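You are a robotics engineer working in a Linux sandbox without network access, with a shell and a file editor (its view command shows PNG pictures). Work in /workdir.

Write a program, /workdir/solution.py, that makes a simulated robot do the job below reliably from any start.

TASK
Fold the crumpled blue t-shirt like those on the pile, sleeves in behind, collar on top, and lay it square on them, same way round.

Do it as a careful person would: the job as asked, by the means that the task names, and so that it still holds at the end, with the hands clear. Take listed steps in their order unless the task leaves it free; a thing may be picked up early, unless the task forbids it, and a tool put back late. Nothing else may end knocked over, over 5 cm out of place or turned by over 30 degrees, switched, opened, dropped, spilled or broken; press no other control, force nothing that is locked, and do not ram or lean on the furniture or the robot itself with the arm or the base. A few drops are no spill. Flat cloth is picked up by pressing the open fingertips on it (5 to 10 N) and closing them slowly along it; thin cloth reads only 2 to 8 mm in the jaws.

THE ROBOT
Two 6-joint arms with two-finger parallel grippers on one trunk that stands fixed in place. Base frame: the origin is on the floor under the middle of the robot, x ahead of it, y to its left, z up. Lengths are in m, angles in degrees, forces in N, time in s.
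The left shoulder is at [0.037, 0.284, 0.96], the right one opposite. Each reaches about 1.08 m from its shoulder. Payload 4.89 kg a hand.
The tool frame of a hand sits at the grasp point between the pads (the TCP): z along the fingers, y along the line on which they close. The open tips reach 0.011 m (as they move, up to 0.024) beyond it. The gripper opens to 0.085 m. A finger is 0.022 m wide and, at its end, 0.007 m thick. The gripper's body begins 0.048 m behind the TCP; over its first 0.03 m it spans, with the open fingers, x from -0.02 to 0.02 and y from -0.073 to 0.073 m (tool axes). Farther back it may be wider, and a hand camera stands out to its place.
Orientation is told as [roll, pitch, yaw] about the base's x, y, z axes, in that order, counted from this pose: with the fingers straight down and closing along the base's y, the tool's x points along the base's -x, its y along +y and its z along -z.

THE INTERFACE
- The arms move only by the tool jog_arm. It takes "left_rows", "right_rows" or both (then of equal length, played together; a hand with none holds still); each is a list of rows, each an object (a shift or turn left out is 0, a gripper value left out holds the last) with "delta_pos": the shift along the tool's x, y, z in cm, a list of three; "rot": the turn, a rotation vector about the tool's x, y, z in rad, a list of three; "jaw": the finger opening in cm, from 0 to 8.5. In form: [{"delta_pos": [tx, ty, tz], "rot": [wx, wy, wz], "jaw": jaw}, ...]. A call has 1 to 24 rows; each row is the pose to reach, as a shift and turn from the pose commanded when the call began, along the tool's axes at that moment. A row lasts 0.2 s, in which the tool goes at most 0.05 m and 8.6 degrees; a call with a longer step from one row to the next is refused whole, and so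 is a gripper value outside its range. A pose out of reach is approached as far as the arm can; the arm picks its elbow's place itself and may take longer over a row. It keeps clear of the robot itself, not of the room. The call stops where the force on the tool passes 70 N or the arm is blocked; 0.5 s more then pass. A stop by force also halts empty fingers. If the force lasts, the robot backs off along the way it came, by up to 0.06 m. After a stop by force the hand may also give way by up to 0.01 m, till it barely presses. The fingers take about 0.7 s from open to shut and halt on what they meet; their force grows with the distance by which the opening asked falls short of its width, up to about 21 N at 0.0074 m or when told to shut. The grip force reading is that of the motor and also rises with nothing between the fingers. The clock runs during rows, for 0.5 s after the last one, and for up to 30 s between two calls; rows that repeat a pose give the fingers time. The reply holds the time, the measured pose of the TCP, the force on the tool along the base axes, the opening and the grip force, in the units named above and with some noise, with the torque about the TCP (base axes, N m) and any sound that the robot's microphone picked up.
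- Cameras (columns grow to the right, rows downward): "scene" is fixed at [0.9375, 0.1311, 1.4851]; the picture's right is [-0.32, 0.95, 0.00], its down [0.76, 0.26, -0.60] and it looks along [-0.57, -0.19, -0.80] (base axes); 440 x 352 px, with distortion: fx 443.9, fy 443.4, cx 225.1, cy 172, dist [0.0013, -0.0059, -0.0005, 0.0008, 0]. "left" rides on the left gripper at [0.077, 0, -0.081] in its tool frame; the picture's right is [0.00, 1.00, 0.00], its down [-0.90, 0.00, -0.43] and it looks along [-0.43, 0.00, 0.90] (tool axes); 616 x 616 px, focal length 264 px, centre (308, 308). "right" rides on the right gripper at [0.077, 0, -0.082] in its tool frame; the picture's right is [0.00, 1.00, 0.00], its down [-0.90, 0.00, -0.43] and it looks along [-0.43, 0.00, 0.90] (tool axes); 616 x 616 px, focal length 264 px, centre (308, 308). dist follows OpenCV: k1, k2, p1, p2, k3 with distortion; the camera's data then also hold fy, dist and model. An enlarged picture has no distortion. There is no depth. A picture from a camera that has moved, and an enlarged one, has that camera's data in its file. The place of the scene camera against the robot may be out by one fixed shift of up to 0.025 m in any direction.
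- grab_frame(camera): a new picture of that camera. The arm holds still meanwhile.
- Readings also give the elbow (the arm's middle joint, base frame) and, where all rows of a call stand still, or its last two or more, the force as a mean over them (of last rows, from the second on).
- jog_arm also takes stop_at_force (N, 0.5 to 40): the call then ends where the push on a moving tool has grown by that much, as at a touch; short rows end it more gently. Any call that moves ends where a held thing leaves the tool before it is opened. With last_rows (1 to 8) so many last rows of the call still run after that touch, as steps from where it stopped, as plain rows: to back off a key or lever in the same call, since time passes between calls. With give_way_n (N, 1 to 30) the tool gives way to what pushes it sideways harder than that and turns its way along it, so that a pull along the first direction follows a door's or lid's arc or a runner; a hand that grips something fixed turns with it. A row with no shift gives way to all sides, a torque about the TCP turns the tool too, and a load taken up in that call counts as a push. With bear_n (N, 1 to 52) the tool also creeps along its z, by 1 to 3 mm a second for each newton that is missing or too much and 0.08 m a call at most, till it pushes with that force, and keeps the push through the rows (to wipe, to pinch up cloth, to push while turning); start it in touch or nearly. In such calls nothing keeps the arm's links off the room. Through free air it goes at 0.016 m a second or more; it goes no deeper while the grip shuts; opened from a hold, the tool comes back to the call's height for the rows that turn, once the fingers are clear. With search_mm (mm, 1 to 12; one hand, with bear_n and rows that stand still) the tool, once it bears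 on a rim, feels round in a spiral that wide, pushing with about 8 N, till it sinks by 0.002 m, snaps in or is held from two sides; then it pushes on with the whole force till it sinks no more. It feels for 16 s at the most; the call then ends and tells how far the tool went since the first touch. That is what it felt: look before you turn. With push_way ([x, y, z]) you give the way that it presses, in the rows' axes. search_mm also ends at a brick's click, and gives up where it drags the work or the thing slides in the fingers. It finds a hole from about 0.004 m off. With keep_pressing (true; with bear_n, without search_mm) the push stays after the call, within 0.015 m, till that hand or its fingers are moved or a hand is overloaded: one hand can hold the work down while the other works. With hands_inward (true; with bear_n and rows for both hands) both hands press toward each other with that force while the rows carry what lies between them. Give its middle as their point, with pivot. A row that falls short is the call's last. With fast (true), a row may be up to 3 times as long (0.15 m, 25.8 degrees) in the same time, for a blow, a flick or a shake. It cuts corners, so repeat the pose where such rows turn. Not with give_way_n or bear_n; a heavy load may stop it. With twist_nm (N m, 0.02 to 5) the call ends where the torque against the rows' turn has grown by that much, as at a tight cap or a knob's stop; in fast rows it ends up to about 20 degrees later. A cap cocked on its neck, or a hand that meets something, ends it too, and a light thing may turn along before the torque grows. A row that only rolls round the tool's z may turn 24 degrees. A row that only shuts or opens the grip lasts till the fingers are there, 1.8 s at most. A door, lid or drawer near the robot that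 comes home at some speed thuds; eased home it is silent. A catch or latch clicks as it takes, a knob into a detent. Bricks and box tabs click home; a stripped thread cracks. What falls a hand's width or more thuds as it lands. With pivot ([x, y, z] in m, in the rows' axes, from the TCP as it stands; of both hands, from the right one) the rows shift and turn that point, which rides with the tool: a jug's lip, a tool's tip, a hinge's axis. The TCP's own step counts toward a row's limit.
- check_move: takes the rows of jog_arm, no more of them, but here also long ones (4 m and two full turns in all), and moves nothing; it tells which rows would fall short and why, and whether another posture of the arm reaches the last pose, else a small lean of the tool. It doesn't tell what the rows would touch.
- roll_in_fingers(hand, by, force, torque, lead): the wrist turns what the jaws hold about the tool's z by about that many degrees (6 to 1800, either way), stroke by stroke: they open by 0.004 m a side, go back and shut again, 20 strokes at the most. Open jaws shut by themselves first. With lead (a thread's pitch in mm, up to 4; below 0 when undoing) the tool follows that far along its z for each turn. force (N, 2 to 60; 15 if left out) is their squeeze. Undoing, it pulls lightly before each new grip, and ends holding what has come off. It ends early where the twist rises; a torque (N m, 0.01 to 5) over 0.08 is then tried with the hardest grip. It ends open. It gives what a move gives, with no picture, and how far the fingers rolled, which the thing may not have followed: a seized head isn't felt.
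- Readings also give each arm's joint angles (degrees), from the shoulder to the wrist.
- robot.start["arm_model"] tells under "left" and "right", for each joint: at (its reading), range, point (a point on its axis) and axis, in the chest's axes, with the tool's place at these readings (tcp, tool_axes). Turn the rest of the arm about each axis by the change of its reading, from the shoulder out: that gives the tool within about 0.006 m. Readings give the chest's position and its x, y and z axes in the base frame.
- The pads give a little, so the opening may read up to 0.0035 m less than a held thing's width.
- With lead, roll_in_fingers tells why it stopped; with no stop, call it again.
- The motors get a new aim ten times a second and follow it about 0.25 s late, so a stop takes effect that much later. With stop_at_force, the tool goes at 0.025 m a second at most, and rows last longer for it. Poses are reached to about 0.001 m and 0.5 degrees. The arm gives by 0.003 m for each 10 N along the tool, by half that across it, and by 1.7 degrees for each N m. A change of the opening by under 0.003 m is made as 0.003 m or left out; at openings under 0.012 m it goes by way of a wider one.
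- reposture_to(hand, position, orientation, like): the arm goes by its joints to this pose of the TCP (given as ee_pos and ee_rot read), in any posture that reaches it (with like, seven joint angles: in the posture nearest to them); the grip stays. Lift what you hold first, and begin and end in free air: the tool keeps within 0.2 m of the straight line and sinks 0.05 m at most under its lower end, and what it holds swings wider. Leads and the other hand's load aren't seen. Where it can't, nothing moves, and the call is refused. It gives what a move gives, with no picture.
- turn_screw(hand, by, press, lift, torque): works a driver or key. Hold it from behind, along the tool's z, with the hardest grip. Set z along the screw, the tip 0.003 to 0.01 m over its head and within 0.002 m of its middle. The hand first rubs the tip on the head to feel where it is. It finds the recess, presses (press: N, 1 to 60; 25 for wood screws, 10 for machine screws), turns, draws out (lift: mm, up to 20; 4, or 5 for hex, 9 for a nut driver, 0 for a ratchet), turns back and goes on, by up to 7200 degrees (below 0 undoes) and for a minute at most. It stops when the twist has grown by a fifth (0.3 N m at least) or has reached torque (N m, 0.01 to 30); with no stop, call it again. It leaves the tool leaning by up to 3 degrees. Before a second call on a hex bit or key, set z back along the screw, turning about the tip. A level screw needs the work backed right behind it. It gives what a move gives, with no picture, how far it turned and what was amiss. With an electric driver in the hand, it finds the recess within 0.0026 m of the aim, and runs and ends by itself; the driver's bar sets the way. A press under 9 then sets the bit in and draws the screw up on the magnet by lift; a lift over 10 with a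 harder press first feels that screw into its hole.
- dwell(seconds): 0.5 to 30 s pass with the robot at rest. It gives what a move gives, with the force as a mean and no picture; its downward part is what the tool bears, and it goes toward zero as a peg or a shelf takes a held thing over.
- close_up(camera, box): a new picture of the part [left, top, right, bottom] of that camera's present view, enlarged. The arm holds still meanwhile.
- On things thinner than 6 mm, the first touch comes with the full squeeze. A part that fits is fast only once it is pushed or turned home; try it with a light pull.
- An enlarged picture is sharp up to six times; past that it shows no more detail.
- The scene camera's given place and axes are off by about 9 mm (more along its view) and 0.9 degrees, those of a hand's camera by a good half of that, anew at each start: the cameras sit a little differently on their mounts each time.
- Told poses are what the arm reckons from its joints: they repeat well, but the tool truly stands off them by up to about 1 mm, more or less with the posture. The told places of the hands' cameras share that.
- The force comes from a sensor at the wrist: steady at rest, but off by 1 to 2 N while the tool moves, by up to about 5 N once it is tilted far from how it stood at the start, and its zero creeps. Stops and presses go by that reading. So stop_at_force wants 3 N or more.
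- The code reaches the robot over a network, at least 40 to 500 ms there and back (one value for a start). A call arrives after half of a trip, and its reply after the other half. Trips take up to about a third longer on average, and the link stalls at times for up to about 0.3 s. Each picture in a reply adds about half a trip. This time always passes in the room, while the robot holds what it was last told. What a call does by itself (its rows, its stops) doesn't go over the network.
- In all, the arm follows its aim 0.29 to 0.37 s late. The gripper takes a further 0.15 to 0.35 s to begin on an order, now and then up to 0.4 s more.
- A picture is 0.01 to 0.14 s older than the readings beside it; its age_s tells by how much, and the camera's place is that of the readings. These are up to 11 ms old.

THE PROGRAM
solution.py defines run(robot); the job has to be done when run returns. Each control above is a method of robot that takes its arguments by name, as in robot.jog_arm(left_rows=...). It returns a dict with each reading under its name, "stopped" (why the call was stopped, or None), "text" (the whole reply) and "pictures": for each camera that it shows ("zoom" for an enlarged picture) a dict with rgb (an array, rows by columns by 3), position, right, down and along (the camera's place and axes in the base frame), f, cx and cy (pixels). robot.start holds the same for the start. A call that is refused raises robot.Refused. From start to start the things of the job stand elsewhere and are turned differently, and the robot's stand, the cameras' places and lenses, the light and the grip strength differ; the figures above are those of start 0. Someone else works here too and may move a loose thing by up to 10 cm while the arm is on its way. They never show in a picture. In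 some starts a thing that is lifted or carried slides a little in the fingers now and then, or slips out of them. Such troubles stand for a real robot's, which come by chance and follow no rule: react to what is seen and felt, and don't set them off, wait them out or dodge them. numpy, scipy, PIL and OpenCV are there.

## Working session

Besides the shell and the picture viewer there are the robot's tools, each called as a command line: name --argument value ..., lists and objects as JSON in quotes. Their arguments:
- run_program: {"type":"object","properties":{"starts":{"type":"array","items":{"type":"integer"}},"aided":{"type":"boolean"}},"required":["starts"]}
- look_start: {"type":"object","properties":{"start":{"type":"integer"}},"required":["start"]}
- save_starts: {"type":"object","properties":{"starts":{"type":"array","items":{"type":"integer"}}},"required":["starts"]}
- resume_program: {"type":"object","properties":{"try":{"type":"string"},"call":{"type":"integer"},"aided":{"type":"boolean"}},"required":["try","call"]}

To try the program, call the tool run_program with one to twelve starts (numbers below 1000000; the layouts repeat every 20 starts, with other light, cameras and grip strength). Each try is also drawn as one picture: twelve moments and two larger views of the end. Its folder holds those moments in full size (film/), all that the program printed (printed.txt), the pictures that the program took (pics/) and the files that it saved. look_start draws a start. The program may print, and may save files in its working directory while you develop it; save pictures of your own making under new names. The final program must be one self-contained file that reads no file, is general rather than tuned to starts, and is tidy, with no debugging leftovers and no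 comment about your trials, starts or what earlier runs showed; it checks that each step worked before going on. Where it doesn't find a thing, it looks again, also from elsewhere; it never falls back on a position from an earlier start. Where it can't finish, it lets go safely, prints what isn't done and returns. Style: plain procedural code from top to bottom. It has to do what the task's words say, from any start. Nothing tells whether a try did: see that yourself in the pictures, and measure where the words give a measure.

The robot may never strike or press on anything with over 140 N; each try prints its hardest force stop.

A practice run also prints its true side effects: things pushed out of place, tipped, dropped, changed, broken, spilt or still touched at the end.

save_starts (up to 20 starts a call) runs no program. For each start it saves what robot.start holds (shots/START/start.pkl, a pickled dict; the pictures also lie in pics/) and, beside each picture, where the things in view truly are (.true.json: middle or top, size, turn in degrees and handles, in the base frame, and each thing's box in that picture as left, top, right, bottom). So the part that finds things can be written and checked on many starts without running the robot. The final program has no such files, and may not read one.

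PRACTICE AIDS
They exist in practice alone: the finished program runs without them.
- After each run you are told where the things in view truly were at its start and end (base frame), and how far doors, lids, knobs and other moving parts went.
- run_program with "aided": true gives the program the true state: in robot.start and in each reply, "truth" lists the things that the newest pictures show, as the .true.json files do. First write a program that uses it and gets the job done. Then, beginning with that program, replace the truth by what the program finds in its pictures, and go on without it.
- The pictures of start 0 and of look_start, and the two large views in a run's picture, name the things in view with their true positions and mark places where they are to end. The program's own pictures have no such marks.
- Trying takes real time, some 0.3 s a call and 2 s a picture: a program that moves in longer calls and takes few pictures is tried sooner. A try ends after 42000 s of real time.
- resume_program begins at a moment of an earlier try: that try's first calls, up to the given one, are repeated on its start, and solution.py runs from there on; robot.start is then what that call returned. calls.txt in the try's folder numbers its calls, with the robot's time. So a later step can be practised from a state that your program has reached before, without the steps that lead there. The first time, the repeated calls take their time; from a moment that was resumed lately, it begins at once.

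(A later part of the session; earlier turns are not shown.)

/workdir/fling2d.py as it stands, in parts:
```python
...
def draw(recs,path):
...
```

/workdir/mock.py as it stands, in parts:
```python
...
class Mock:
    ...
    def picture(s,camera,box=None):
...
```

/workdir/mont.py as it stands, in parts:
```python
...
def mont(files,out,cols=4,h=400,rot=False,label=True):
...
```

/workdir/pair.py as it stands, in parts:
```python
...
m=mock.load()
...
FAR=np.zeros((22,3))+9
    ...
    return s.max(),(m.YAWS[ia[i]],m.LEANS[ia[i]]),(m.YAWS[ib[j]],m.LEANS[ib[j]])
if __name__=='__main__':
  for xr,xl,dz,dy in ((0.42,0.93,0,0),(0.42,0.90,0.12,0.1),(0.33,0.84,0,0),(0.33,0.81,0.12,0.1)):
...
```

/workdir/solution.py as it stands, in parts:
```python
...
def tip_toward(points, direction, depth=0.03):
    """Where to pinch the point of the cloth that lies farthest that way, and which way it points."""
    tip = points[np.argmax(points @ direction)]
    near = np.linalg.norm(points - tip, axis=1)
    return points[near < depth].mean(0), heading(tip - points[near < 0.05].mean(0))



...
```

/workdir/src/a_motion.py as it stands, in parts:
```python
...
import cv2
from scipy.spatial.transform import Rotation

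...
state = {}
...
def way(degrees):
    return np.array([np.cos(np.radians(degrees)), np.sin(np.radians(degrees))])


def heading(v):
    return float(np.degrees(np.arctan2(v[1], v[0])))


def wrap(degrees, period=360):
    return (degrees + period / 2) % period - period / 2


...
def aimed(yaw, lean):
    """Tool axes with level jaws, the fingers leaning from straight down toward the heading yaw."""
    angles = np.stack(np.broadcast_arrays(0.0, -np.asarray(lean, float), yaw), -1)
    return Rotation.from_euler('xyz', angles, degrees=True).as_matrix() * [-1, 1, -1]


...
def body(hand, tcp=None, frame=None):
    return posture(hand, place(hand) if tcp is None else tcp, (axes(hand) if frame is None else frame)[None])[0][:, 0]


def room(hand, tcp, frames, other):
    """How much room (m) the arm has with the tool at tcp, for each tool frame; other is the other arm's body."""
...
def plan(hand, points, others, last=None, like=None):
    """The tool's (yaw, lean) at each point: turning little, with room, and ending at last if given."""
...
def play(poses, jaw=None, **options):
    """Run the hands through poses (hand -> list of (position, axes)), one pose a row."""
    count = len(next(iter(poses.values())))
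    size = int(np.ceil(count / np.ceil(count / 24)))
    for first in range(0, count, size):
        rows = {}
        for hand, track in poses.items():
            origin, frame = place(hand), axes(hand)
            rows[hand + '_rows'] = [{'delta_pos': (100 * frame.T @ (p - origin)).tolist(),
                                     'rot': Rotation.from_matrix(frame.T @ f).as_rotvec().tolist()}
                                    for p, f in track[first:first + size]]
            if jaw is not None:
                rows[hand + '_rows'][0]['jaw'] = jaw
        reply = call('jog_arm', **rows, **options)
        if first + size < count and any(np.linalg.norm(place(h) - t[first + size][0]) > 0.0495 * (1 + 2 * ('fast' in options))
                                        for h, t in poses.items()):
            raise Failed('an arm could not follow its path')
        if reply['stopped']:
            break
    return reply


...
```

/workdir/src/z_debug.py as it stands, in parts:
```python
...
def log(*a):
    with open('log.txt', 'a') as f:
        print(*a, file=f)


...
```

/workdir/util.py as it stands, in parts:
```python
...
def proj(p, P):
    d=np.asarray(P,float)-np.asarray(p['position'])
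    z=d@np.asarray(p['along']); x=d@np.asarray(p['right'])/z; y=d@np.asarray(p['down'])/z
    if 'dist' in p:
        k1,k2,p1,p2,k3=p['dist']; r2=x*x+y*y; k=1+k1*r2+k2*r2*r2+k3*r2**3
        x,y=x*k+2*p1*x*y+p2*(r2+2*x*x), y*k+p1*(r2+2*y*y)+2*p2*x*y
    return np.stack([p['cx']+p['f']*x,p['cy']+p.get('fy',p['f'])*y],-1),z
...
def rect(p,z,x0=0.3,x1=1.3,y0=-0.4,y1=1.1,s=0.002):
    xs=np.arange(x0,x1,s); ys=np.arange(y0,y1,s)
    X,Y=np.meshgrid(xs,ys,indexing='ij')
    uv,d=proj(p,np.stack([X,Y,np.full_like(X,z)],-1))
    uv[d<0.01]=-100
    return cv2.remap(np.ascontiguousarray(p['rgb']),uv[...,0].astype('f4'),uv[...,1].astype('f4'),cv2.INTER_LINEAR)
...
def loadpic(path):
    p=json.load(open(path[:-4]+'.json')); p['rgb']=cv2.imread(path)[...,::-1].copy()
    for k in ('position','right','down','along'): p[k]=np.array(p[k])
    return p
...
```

View /workdir/v/a.jpg

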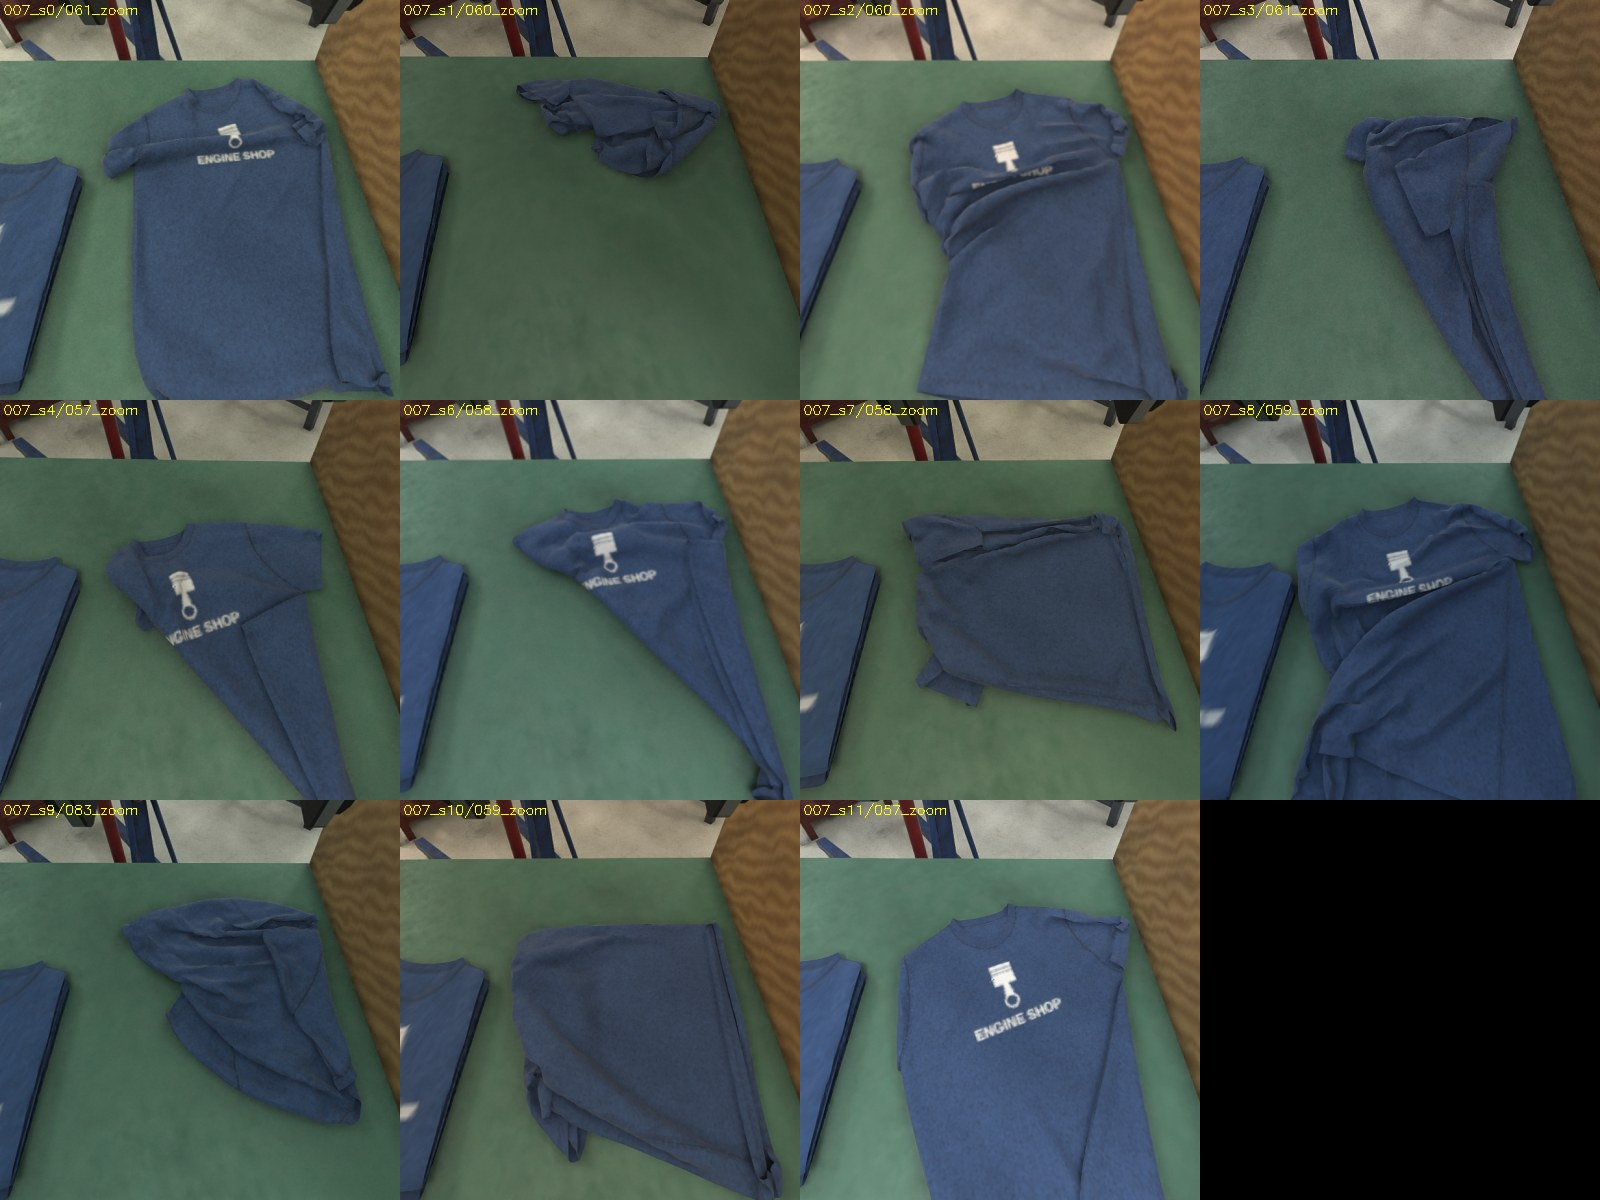

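```bash
cd /workdir; cat > plan.py <<'E'
"""python3 plan.py out cols height z files... : plan views (robot's view: +x up, +y left)"""
import sys, util, cv2, numpy as np, mont
def view(f,z=0.745,x0=0.33,x1=1.17,y0=-0.24,y1=0.56,s=0.0015):
    im=util.rect(util.loadpic(f),z,x0,x1,y0,y1,s)[::-1,::-1,::-1].copy()
    for x in np.arange(0.3,1.3,0.1):
        for y in np.arange(-0.2,1.0,0.1):
            cv2.circle(im,(int((y1-y)/s),int((x1-x)/s)),1,(0,255,255),-1)
        cv2.putText(im,'%.1f'%x,(2,int((x1-x)/s)+4),0,0.4,(0,255,255),1)
    for y in np.arange(-0.2,1.0,0.2): cv2.putText(im,'%.1f'%y,(int((y1-y)/s)-10,im.shape[0]-4),0,0.4,(0,255,255),1)
    cv2.putText(im,f.replace('runs/','').replace('pics/','').replace('start','s')[:-4],(30,18),0,0.6,(0,0,255),2)
    return im
if __name__=='__main__':
    mont.mont([view(f,float(sys.argv[4])) for f in sys.argv[5:]],sys.argv[1],int(sys.argv[2]),int(sys.argv[3]))
E
cat > marks.sh <<'E'
for d in runs/$1_start*; do echo "-- ${d#runs/}"; grep -E '^==|!!' $d/log.txt | grep -v 'as much as was asked' | grep -v '!! stopped:' | sed 's/np.float64//g; s/== //; s/[()]//g; s/  */ /g; s/; the commanded.*//' | cut -c1-${2:-70} | tr '\n' ';'; echo; done
E
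python3 plan.py v/a.jpg 3 560 0.745 runs/007_start0/pics/060_left.png runs/007_start11/pics/056_left.png runs/007_start8/pics/058_left.png
nth(){ ls runs/007_start$1/pics/*_$2.png | sed -n "$3p"; }
python3 plan.py v/b.jpg 5 330 0.745 $(for s in 0 2 3 4 6 7 8 9 10 11; do nth $s left 4; done)
for s in 0 4 8 11; do grep '     T ' runs/007_start$s/log.txt | tail -4 | head -1; done
```

```text
     T [[0.501, 0.175, 0.741], [0.527, -0.062, 0.774], [0.962, -0.104, 0.745], [0.912, 0.325, 0.742]] n[1.095, 0.11, 0.742] open 0.73
     T [[0.733, 0.056, 0.765], [0.415, -0.033, 0.742], [0.962, -0.143, 0.751], [0.746, 0.262, 0.745]] n[0.935, 0.221, 0.742] open 0.44
     T [[0.479, 0.227, 0.764], [0.498, -0.003, 0.744], [0.958, -0.15, 0.747], [0.864, 0.283, 0.743]] n[1.038, 0.163, 0.742] open 0.74
     T [[0.561, 0.065, 0.742], [0.474, 0.032, 0.775], [0.948, -0.139, 0.78], [0.802, 0.233, 0.743]] n[0.996, 0.185, 0.742] open 0.69
```

View /workdir/v/a.jpg

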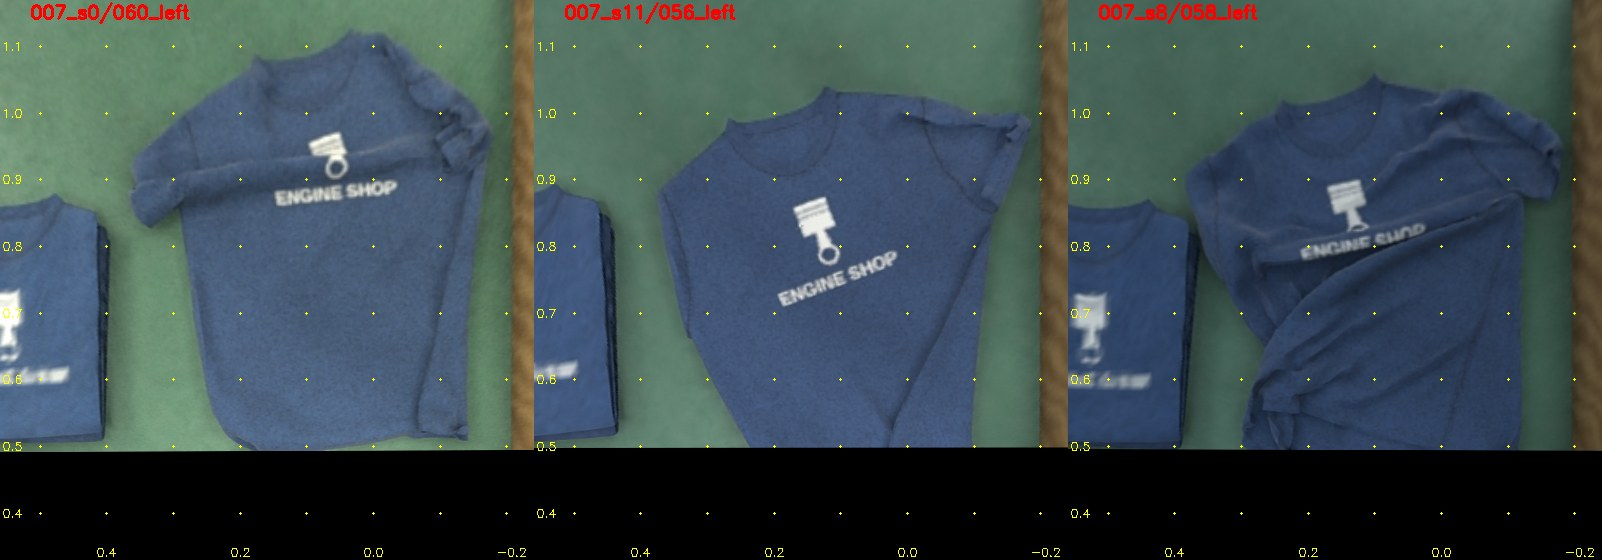

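View /workdir/v/b.jpg

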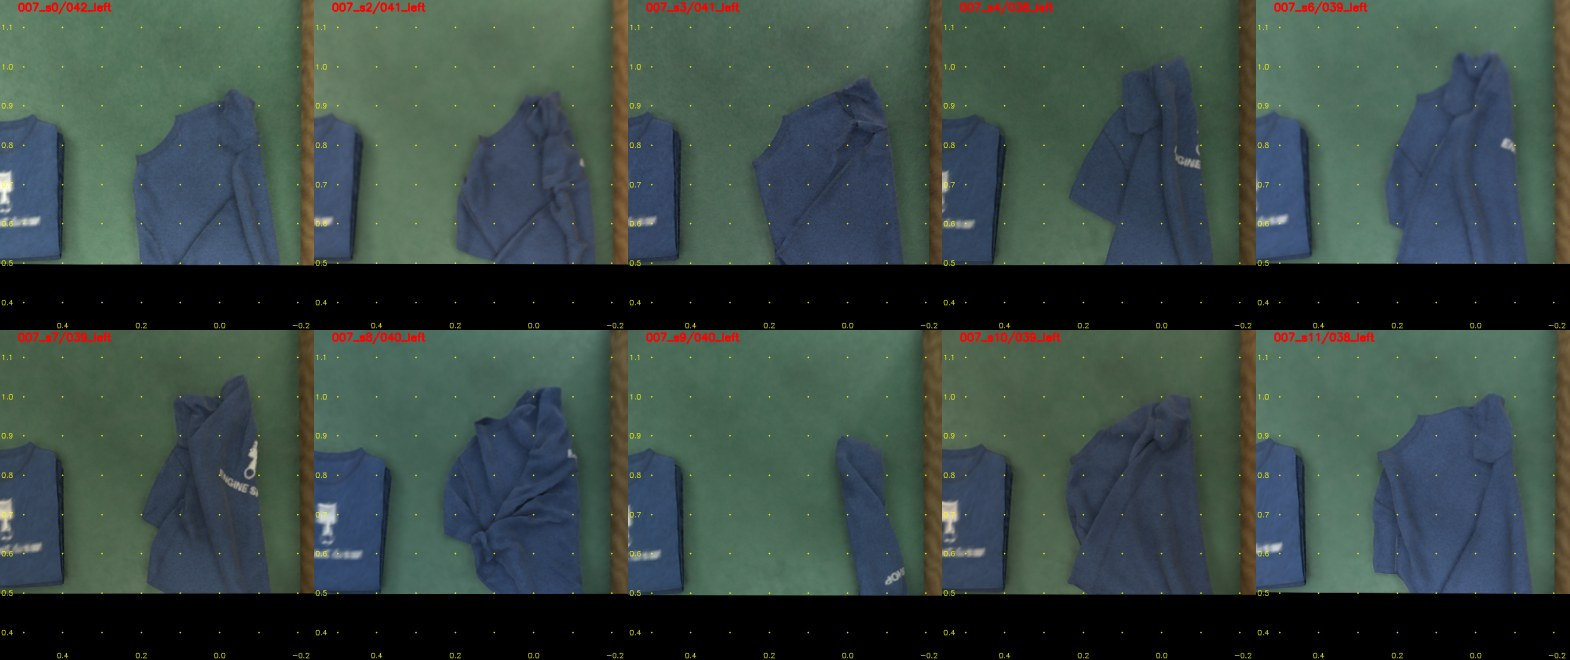

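```bash
cd /workdir; cat > /tmp/m1.py <<'E'
import sys; sys.path.insert(0,'/workdir')
import util, cv2, numpy as np, mont
ims=[]
for f in ('runs/007_start11/pics/057_zoom.png','runs/007_start4/pics/057_zoom.png','runs/007_start0/pics/061_zoom.png'):
    p=util.loadpic(f); im=util.rect(p,0.745,0.45,1.15,-0.2,0.4,0.001).astype('f4')
    w=(im.min(2)>0.5*im.min(2).max()+25)
    P=np.argwhere(w)*0.001+[0.45,-0.2]
    P=P[(P[:,1]>-0.15)&(P[:,1]<0.33)]
    # text line: the best thin band
    best=max(((np.histogram(P@[np.cos(a),np.sin(a)],np.arange(0.4,1.3,0.002))[0].astype(float),a) for a in np.radians(np.arange(-40,40,0.5))),key=lambda t:(t[0]**2).sum())
    a=best[1]; u=np.array([np.cos(a),np.sin(a)]); v=np.array([-u[1],u[0]])
    s=P@u; lo=np.percentile(s,1); T=P[s<lo+0.026]; c=u*np.mean(np.percentile(T@u,[1,99]))+v*np.mean(np.percentile(T@v,[0.3,99.7]))
    print(f,np.degrees(a),c,np.ptp(T@v),np.ptp(s))
    A,B=np.meshgrid(np.arange(0.32,-0.42,-0.001),np.arange(0.33,-0.33,-0.001),indexing='ij')
    uv,_=util.proj(p,np.dstack([c+A[...,None]*u+B[...,None]*v,np.full(A.shape,0.745)]))
    o=cv2.remap(p['rgb'],uv[...,0].astype('f4'),uv[...,1].astype('f4'),cv2.INTER_CUBIC)[...,::-1].copy()
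    o=np.clip(o*1.5,0,255).astype('u1')
    for x in np.arange(-0.4,0.33,0.05):
        for y in np.arange(-0.3,0.33,0.05): cv2.circle(o,(int(round((0.33-y)*1000)),int(round((0.32-x)*1000))),1,(0,255,255),-1)
        cv2.putText(o,'%.2f'%x,(0,int((0.32-x)*1000)+4),0,0.4,(0,0,255),1)
    for y in np.arange(-0.3,0.33,0.1): cv2.putText(o,'%.1f'%y,(int((0.33-y)*1000)-10,12),0,0.4,(0,0,255),1)
    ims.append(o)
mont.mont(ims,'v/a.jpg',3,740)
E
python3 /tmp/m1.py
```

```text
runs/007_start11/pics/057_zoom.png 20.5 [0.7523312  0.10088052] 0.18715362775379388 0.13378002800197408
runs/007_start4/pics/057_zoom.png 19.0 [0.73150866 0.12754958] 0.14767430384339075 0.13884283584284074
runs/007_start0/pics/061_zoom.png 6.000000000000001 [0.88054189 0.05657374] 0.1803190454628093 0.09886677252857623
```

View /workdir/v/a.jpg

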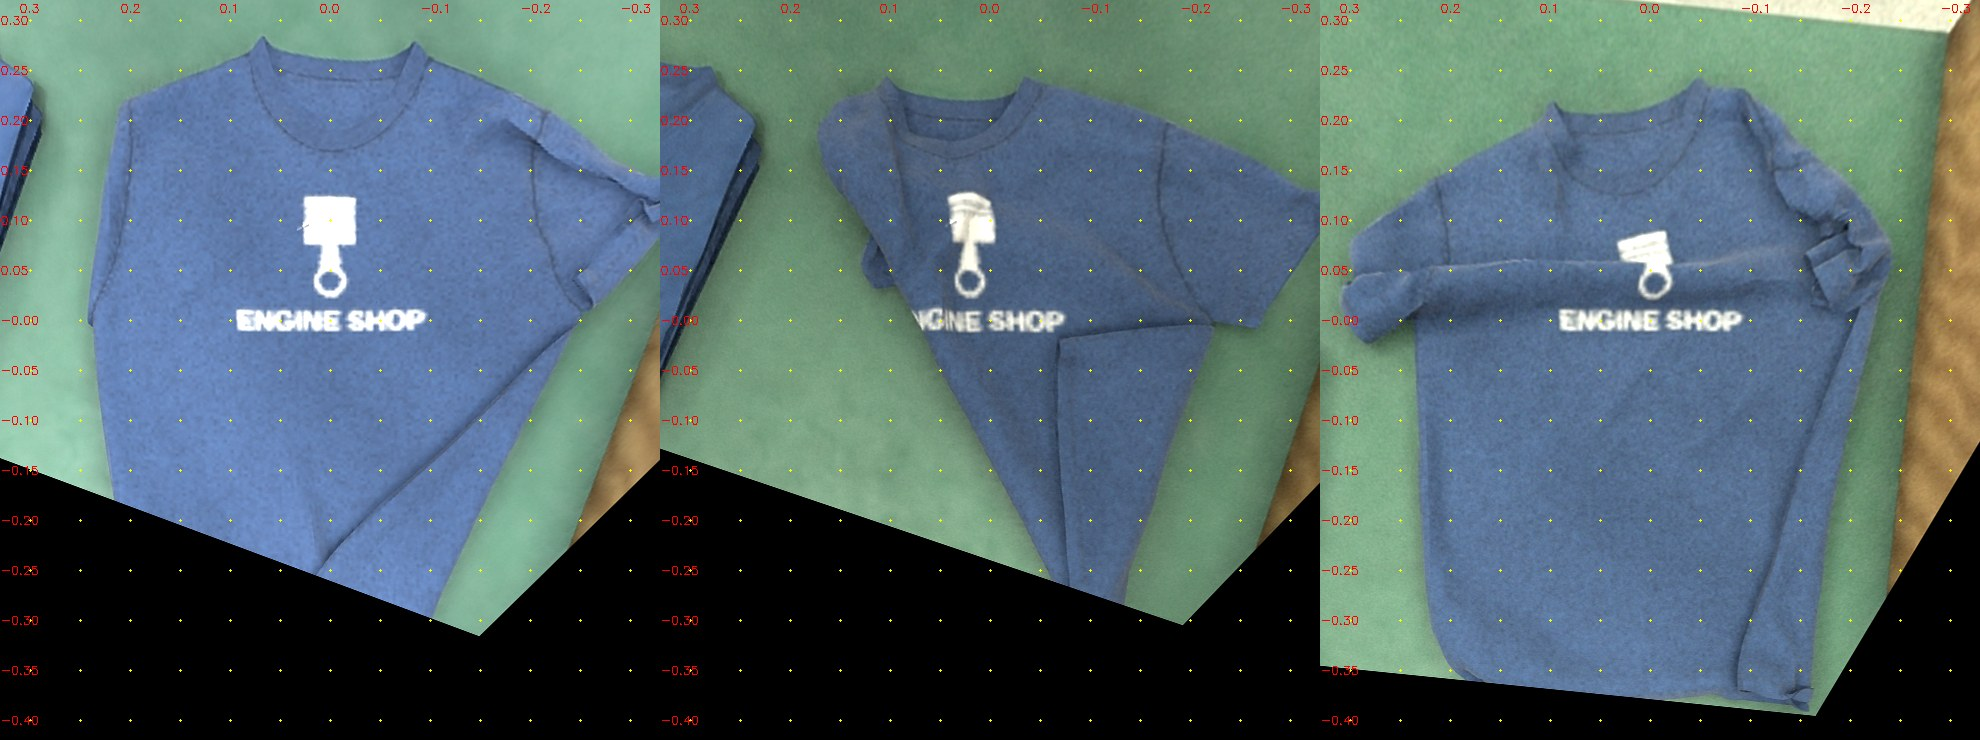

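```bash
cd /workdir; python3 - <<'E'
import sys; sys.path.insert(0,'/workdir')
from pair import *
m.state['pile_box']=np.array([0.5,0.37,0]),np.array([0.89,0.72,0.78])
xs=np.arange(0.35,0.76,0.05)
for yr in (0.39,0.45):
  for ra,la in (((70,40),(-90,10)),((65,60),(-90,10)),((65,60),(-70,30)),((60,75),(-70,30)),((60,75),(90,-20))):
    print('yr',yr,ra,la,' '.join('%5.2f'%x for x in xs))
    for z in (1.2,1.1,0.95,0.82):
        print('   %.2f'%z,' '*23,' '.join('%5.0f'%(1000*min(m.room('right',np.array([x,yr,z]),m.aimed(*ra)[None],m.body('left',np.array([x,yr+0.25,z]),m.aimed(*la)))[0],m.room('left',np.array([x,yr+0.25,z]),m.aimed(*la)[None],FAR)[0])) for x in xs))
E
```

```text
yr 0.39 (70, 40) (-90, 10)  0.35  0.40  0.45  0.50  0.55  0.60  0.65  0.70  0.75
   1.20                             7    56    96    93    46    -5   -60  -119  -181
   1.10                            27    78   118   117    97    71    16   -45  -109
   0.95                            22    70   103   104    82    59    34     8   -42
   0.82                            36    54    74    79    61    41    21     1   -25
yr 0.39 (65, 60) (-90, 10)  0.35  0.40  0.45  0.50  0.55  0.60  0.65  0.70  0.75
   1.20                            -9    45    89   117    94    75    53     5   -59
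   1.10                            15    66   108   116    94    74    53    26   -14
   0.95                            48    84   103    96    74    53    32    10   -13
   0.82                            11    51    49    48    48    33    14    -5   -21
yr 0.39 (65, 60) (-70, 30)  0.35  0.40  0.45  0.50  0.55  0.60  0.65  0.70  0.75
   1.20                            -7    37    82   117    94    75    53     5   -59
   1.10                            11    58   105   116    94    74    53    26   -14
   0.95                            66    92   109    96    74    53    32    10   -13
   0.82                            11    51    49    48    48    33    14    -5   -21
yr 0.39 (60, 75) (-70, 30)  0.35  0.40  0.45  0.50  0.55  0.60  0.65  0.70  0.75
   1.20                            -2    46    86   125   101    80    58    30   -14
   1.10                             3    47    87   119    96    73    49    23    -5
   0.95                            52    78   109    89    67    46    25     4   -15
   0.82                           -24    12    11    11    11    11    11    -4   -15
yr 0.39 (60, 75) (90, -20)  0.35  0.40  0.45  0.50  0.55  0.60  0.65  0.70  0.75
   1.20                             2    46    86   124   101    80    58    30   -14
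   1.10                             3    48    86   119    96    73    49    23    -5
   0.95                            52    78   111    89    67    46    25     4   -15
   0.82                           -24    12    11    11    11    11    11    -4   -15
yr 0.45 (70, 40) (-90, 10)  0.35  0.40  0.45  0.50  0.55  0.60  0.65  0.70  0.75
   1.20                           -19    27    39    -1   -46   -95  -148  -204  -263
   1.10                             0    49    87    77    30   -20   -75  -134  -195
   0.95                            -4    42    87   100    78    50    -7   -68  -131
   0.82                            51    74    78    66    55    52     9   -52  -116
yr 0.45 (65, 60) (-90, 10)  0.35  0.40  0.45  0.50  0.55  0.60  0.65  0.70  0.75
   1.20                           -33    13    54    89    78    28   -26   -84  -145
   1.10                           -12    32    76   115    92    67    29   -30   -93
   0.95                            22    55    90    99    77    56    35     7   -57
   0.82                            12    53    49    46    20    20    20    -5   -69
yr 0.45 (65, 60) (-70, 30)  0.35  0.40  0.45  0.50  0.55  0.60  0.65  0.70  0.75
   1.20                           -17    18    55    92    78    28   -26   -84  -145
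   1.10                           -13    34    75   115    92    67    29   -30   -93
   0.95                            41    64    95    99    77    56    35     7   -57
   0.82                            12    53    49    46    20    20    20    -5   -69
yr 0.45 (60, 75) (-70, 30)  0.35  0.40  0.45  0.50  0.55  0.60  0.65  0.70  0.75
   1.20                           -22    19    56    94    99    72    17   -41  -102
   1.10                           -22    18    54    93    91    68    44    -3   -66
   0.95                            52    78   114   101    79    58    38     9   -55
   0.82                           -23    11    11    11     1     0     0   -26   -88
yr 0.45 (60, 75) (90, -20)  0.35  0.40  0.45  0.50  0.55  0.60  0.65  0.70  0.75
   1.20                           -23    14    52    89    99    72    17   -41  -102
   1.10                           -24    12    51    90    91    68    44    -3   -66
   0.95                            52    78   110   101    79    58    38     9   -55
   0.82                           -23    11    11    11     1     0     0   -26   -88
```

```bash
cd /workdir; cat > /tmp/o2.py <<'E'
import sys; sys.path.insert(0,'/workdir')
import numpy as np, fling2d as F, time
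rng=np.random.default_rng(0)
XM=float(sys.argv[1])
floor=lambda x:np.where((x>0.51)&(x<0.885),0.785,np.where(x>0.41,0.745,0))
def fix(R):
    R=R.copy(); R[:,0,0]=np.clip(R[:,0,0],0.42,XM); R[:,0,1]=np.clip(R[:,0,1],1.19,1.22)
    for k in range(1,R.shape[1]):
        R[:,k,0]=np.clip(R[:,k,0],0.42,XM); R[:,k,1]=np.clip(R[:,k,1],0.85,1.22)
        d=R[:,k]-R[:,k-1]; R[:,k]=R[:,k-1]+d*np.minimum(1,0.145/(np.linalg.norm(d,axis=1,keepdims=True)+1e-9))
    out=[R]; last=R[:,-1]
    for goal,st in (((0.56,0.84),0.145),)*2+(((0.51,0.795),0.04),)*3:
        d=np.array(goal)-last; last=last+d*np.minimum(1,st/(np.linalg.norm(d,axis=1,keepdims=True)+1e-9)); out.append(last[:,None])
    return R,np.concatenate(out,1)
conds=[(0,0.2),(0.9,0.3),(0.3,1.2)]
best=[]
for init in ([(0.42,1.2),(0.53,1.2),(XM,1.17),(XM,1.04),(0.58,0.92)],
             [(0.62,1.2),(0.52,1.2),(0.42,1.2),(0.53,1.19),(XM,1.13),(XM,1.0),(0.58,0.9)],
             [(0.42,1.2),(0.52,1.2),(0.62,1.2),(0.52,1.2),(0.42,1.2),(0.48,1.19),(0.6,1.13),(XM,1.0),(0.58,0.9)]):
  mean=np.array(init); sd=np.full_like(mean,0.04); n=100
  for g in range(16):
    R=mean+sd*rng.normal(size=(n,)+mean.shape); R[0]=mean; R,A=fix(R)
    P=F.sim(np.concatenate([A]*3),L=0.37,N=12,floor=floor,drag=np.repeat([c[0] for c in conds],n),lin=np.repeat([c[1] for c in conds],n),extra=0.4,dt=0.004,tau=0.06)
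    ext=(P[:,-1,0]-P[:,0,0]).reshape(3,n)
    sc=ext.mean(0)+ext.min(0); k=np.argsort(-sc)[:12]
    mean=R[k].mean(0); sd=0.7*sd+0.3*R[k].std(0)+0.002
  print(sc[k[0]].round(3),ext[:,k[0]].round(3),A[k[0]].round(2).tolist(),flush=True); best.append((sc[k[0]],A[k[0]]))
A=max(best,key=lambda b:b[0])[1]
rec=[]; F.sim(np.stack([A]*3),L=0.37,N=12,floor=floor,tau=0.06,drag=[c[0] for c in conds],lin=[c[1] for c in conds],rec=rec); F.draw(rec,'/workdir/v/%s.jpg'%sys.argv[2])
E
python3 /tmp/o2.py 0.62 a > /tmp/a.txt & python3 /tmp/o2.py 0.67 b > /tmp/b.txt; wait; cat /tmp/a.txt /tmp/b.txt
```

```text
0.642 [0.328 0.323 0.319] [[0.42, 1.22], [0.48, 1.15], [0.61, 1.08], [0.62, 1.2], [0.62, 1.1], [0.59, 0.96], [0.56, 0.84], [0.53, 0.81], [0.51, 0.8], [0.51, 0.8]]
0.695 [0.348 0.346 0.352] [[0.62, 1.22], [0.49, 1.16], [0.42, 1.16], [0.53, 1.17], [0.57, 1.06], [0.62, 1.2], [0.62, 1.08], [0.59, 0.94], [0.56, 0.84], [0.53, 0.81], [0.51, 0.8], [0.51, 0.8]]
0.688 [0.356 0.347 0.34 ] [[0.43, 1.19], [0.54, 1.14], [0.62, 1.15], [0.58, 1.21], [0.45, 1.15], [0.43, 1.21], [0.47, 1.07], [0.6, 1.09], [0.62, 1.17], [0.59, 1.03], [0.57, 0.89], [0.55, 0.85], [0.53, 0.82], [0.51, 0.8]]
0.679 [0.354 0.343 0.335] [[0.44, 1.22], [0.53, 1.2], [0.66, 1.14], [0.65, 1.17], [0.67, 1.09], [0.61, 0.96], [0.56, 0.84], [0.53, 0.81], [0.51, 0.8], [0.51, 0.8]]
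0.7 [0.349 0.352 0.353] [[0.67, 1.19], [0.55, 1.19], [0.42, 1.14], [0.46, 1.21], [0.58, 1.12], [0.66, 1.22], [0.62, 1.11], [0.59, 0.97], [0.56, 0.84], [0.53, 0.81], [0.51, 0.8], [0.51, 0.8]]
0.689 [0.353 0.346 0.342] [[0.53, 1.19], [0.59, 1.1], [0.61, 1.22], [0.48, 1.2], [0.47, 1.15], [0.54, 1.22], [0.62, 1.13], [0.67, 1.2], [0.61, 1.07], [0.58, 0.93], [0.56, 0.84], [0.53, 0.81], [0.51, 0.8], [0.51, 0.8]]
```

View /workdir/v/a.jpg

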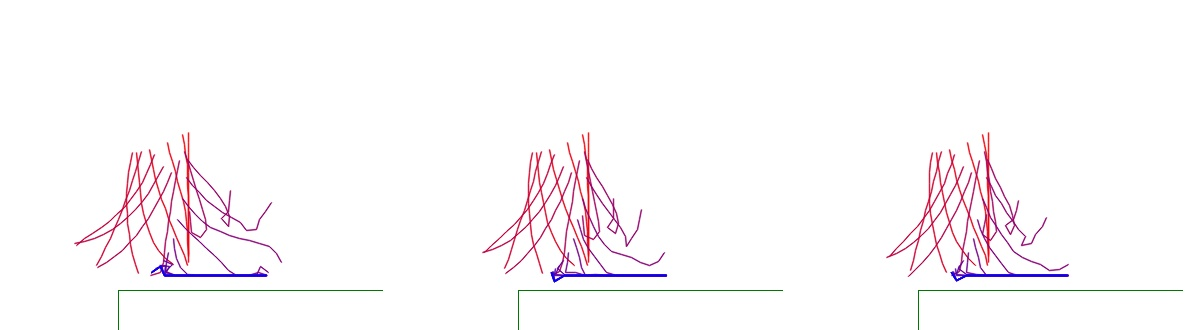

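```bash
cd /workdir; cat > src/b_vision.py <<'E'


# ---------------------------------------------------------------- seeing

CORNER, CELL, CELLS = np.array([0.30, -0.30]), 0.002, (470, 600)
GRID = np.stack(np.meshgrid(*[CORNER[k] + CELL * np.arange(CELLS[k]) for k in (0, 1)], indexing='ij'), -1)
CLEAR_ROWS = 342        # rows of a hand camera's picture that the open fingers leave free


def spot(frame, u, v):
    """The place u toward the collar and v to the left of a frame (origin, heading)."""
    origin, angle = frame
    return origin + np.multiply.outer(u, way(angle)) + np.multiply.outer(v, way(angle + 90))


def local(frame, points):
    return (points - frame[0]) @ np.stack([way(frame[1]), way(frame[1] + 90)], 1)


def project(picture, points):
    offset = np.asarray(points, float) - picture['position']
    depth = np.maximum(offset @ picture['along'], 1e-3)
    return np.stack([picture['cx'] + picture['f'] * (offset @ picture['right']) / depth,
                     picture['cy'] + picture['f'] * (offset @ picture['down']) / depth], -1)


def survey(picture, height, without_pile=False):
    """Maps of the level at that height: where there is blue cloth, and where its white print is."""
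    rgb = picture['rgb'].astype('f4')
    free = np.zeros(rgb.shape[:2], 'u1')
    free[:CLEAR_ROWS] = 1
    if without_pile:
        rim = spot(state['pile'], np.array([-1, 1, 1, -1]) * (LENGTH / 2 + 0.014), np.array([-1, -1, 1, 1]) * (WIDTH / 2 + 0.014))
        prism = [np.append(p, z) for p in rim for z in (state['top'], state['pile_top'])]
        cv2.fillConvexPoly(free, cv2.convexHull(project(picture, prism).round().astype('i4')), 0)
    pixel = project(picture, np.dstack([GRID, np.full(CELLS, height)])).astype('f4')
    free = cv2.remap(free, pixel[..., 0], pixel[..., 1], cv2.INTER_NEAREST) > 0
    free &= (GRID[..., 1] > -0.2) & (GRID[..., 0] < 1.2)
    sharp = cv2.remap(rgb, pixel[..., 0], pixel[..., 1], cv2.INTER_LINEAR)
    light = np.log(cv2.GaussianBlur(sharp, (0, 0), 1.0) + 4)
    blue = (light[..., 2] - light[..., 1] > 0.06) & (light[..., 2] - light[..., 0] > 0.22) & free
    blue = cv2.morphologyEx(blue.astype('u1'), cv2.MORPH_OPEN, np.ones((2, 2), 'u1')) > 0
    if blue.sum() < 300:
        return blue & False, blue & False
    bright = (sharp[..., 0] > 1.75 * np.median(sharp[blue, 0]) + 10) & (light[..., 2] - light[..., 1] > -0.1)
    bright &= ndimage.binary_fill_holes(ndimage.binary_closing(blue, iterations=8)) & free
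    return ndimage.binary_fill_holes(blue | ndimage.binary_dilation(bright)), bright


def pieces(mask):
    """The connected parts of a map, the largest first."""
    count, labels, stats, _ = cv2.connectedComponentsWithStats(mask.astype('u1'))
    return [labels == 1 + k for k in np.argsort(-stats[1:, 4]) if stats[1 + k, 4] > 300]


def covered(mask, points):
    cell = np.clip(((points - CORNER) / CELL).round().astype(int), 0, np.array(CELLS) - 1)
    return mask[cell[..., 0], cell[..., 1]]


def find_print(white):
    """The frame of the chest print (middle of its line of text, heading to the collar) and how whole it is."""
    points = GRID[white]
    if len(points) < 120:
        return None
    angles = np.arange(-90, 90, 0.5)
    rows = points @ way(angles)
    counts = np.stack([np.histogram(r - r.mean(), np.arange(-0.3, 0.3, 0.002))[0] for r in rows.T]).astype(float)
    bands = ndimage.uniform_filter1d(counts, 9, axis=1)
    near = np.abs(wrap(angles - angles[bands.max(1).argmax()], 180)) < 8
    best = np.argmax((ndimage.gaussian_filter1d(counts, 1, axis=1) ** 2).sum(1) * near)
    angle, level = angles[best], rows[:, best].mean() - 0.299 + 0.002 * bands[best].argmax()
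    text = np.abs(rows[:, best] - level) < 0.016
    if text.all():
        return None
    if np.median(rows[~text, best]) < level:
        angle = wrap(angle + 180)
    uv = local((np.zeros(2), angle), points)
    low, high = np.percentile(uv[text, 1], [0.5, 99.5])
    middle, top = uv[text, 0].mean(), np.percentile(uv[~text, 0], 99)
    emblem = np.median(uv[~text, 1])
    across = (low + high) / 2 if high - low > TEXT_WIDTH - 0.012 else emblem
    return {'frame': (spot((np.zeros(2), angle), middle, across), angle),
            'width': high - low, 'height': top - middle, 'skew': emblem - (low + high) / 2}


def fit_outline(mask, shape, frame, reach, turn):
    """Lay the points shape (u, v) on the outline of mask, near frame: the best frame and its mean miss."""
    gaps = np.minimum(np.abs(ndimage.distance_transform_edt(mask) - ndimage.distance_transform_edt(~mask)) * CELL, 0.02)
    for step in (0.005, 0.001):
        offsets = np.stack(np.meshgrid(*[np.arange(-reach, reach + 1e-6, step)] * 2), -1).reshape(-1, 2)
        tries = [(covered(gaps, spot((frame[0], a), *shape.T) + offsets[:, None]).mean(1), a)
                 for a in frame[1] + np.linspace(-turn, turn, 13)]
        misses, angle = min(tries, key=lambda t: t[0].min())
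        frame, reach, turn = (frame[0] + offsets[misses.argmin()], angle), 0.006, turn / 5
    return frame, misses.min()


def polyline(corners, step=0.005):
    corners = np.array(corners, float)
    run_up = np.concatenate([[0], np.cumsum(np.linalg.norm(np.diff(corners, axis=0), axis=1))])
    return np.stack([np.interp(np.arange(0, run_up[-1], step), run_up, corners[:, k]) for k in (0, 1)], 1)


def mirrored(half):
    return half + [(u, -v) for u, v in reversed(half)]


# The shirt in the frame of its print, and the size of a folded one.
TEXT_WIDTH, PRINT_HEIGHT = 0.187, 0.123
NECK, HEM, HALF = 0.275, -0.375, 0.24
LENGTH, WIDTH = 0.372, 0.286
COLLAR = polyline(mirrored([(0.243, 0.135), (0.262, 0.086), (0.278, 0.074), (0.263, 0.055), (0.256, 0.02)]))


def edge_along(mask, start, direction, reach=0.6):
    """How far the mask goes on from start in that direction."""
    steps = np.arange(0, reach, 0.001)
    inside = covered(mask, start + steps[:, None] * direction)
    return steps[np.argmin(inside)] if not inside.all() else reach


def tip_toward(points, direction, depth=0.03):
    """Where to pinch the point of the cloth that lies farthest that way, and which way it points."""
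    tip = points[np.argmax(points @ direction)]
    near = np.linalg.norm(points - tip, axis=1)
    return points[near < depth].mean(0), heading(tip - points[near < 0.05].mean(0))
E
sed -i 's/^from scipy.spatial.transform import Rotation/from scipy import ndimage\nfrom scipy.spatial.transform import Rotation/' src/a_motion.py
cat > /tmp/v1.py <<'E'
import sys; sys.path.insert(0,'/workdir')
import util, cv2, numpy as np, mont, glob, time
ns={}; exec(open('/workdir/src/a_motion.py').read()+open('/workdir/src/b_vision.py').read(),ns); globals().update({k:v for k,v in ns.items() if not k.startswith('__')})
ims=[]
for s in (0,2,4,6,8,11):
    f=sorted(glob.glob(f'/workdir/runs/007_start{s}/pics/*left.png'))[-1]; p=util.loadpic(f)
    t=time.time(); cloth,white=survey(p,0.745); P=pieces(cloth); shirt=P[0]
    pr=find_print(white&shirt); fr,miss=fit_outline(shirt,COLLAR,pr['frame'],0.06,15)
    print(s,pr,local(pr['frame'],spot(fr,NECK,0)).round(3),fr[1],miss.round(4),round(time.time()-t,2))
    im=util.rect(p,0.745,0.3,0.3+0.94-1e-6,-0.3,0.9-1e-6,0.002).copy(); im[cloth^ndimage.binary_erosion(cloth)]=(255,0,0); im[white]=(255,255,0)
    for q in spot(fr,*COLLAR.T): im[tuple(((q-CORNER)/CELL).round().astype(int))]=(0,255,0)
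    ims.append(im[80:440,30:480][::-1,::-1,::-1].copy())
mont.mont(ims,'/workdir/v/a.jpg',3,400)
E
python3 /tmp/v1.py | sed 's/np.float64//g'
```

```text
0 {'frame': (array([0.87983251, 0.0562619 ]), (6.5)), 'width': (0.17841555967226375), 'height': (0.08806239250670866), 'skew': (0.00031119183564292524)} [0.23  0.024] 16.0 0.0027 0.09
2 {'frame': (array([0.89273782, 0.12652017]), (-63.5)), 'width': (0.0769072843263775), 'height': (0.03321267249308374), 'skew': (0.009839200506857493)} [0.301 0.043] -47.0 0.0118 0.07
4 {'frame': (array([0.72406535, 0.14655098]), (18.5)), 'width': (0.14184590155328777), 'height': (0.12689392896833906), 'skew': (0.02083351447405228)} [0.243 0.014] 20.5 0.0042 0.06
6 {'frame': (array([0.82638586, 0.1148596 ]), (8.0)), 'width': (0.15808313688567088), 'height': (0.12128143238281996), 'skew': (0.021859873156088064)} [0.212 0.018] 12.5 0.0036 0.07
8 {'frame': (array([0.76643086, 0.29171555]), (-167.0)), 'width': (0.5398945333917295), 'height': (0.1346531251756513), 'skew': (-0.23482945317381437)} [0.294 0.005] -179.0 0.0096 0.08
11 {'frame': (array([0.75106122, 0.10387191]), (21.0)), 'width': (0.18409225554225533), 'height': (0.123057787504944), 'skew': (-1.1489586488194758e-05)} [ 0.281 -0.011] 19.0 0.0025 0.07
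```

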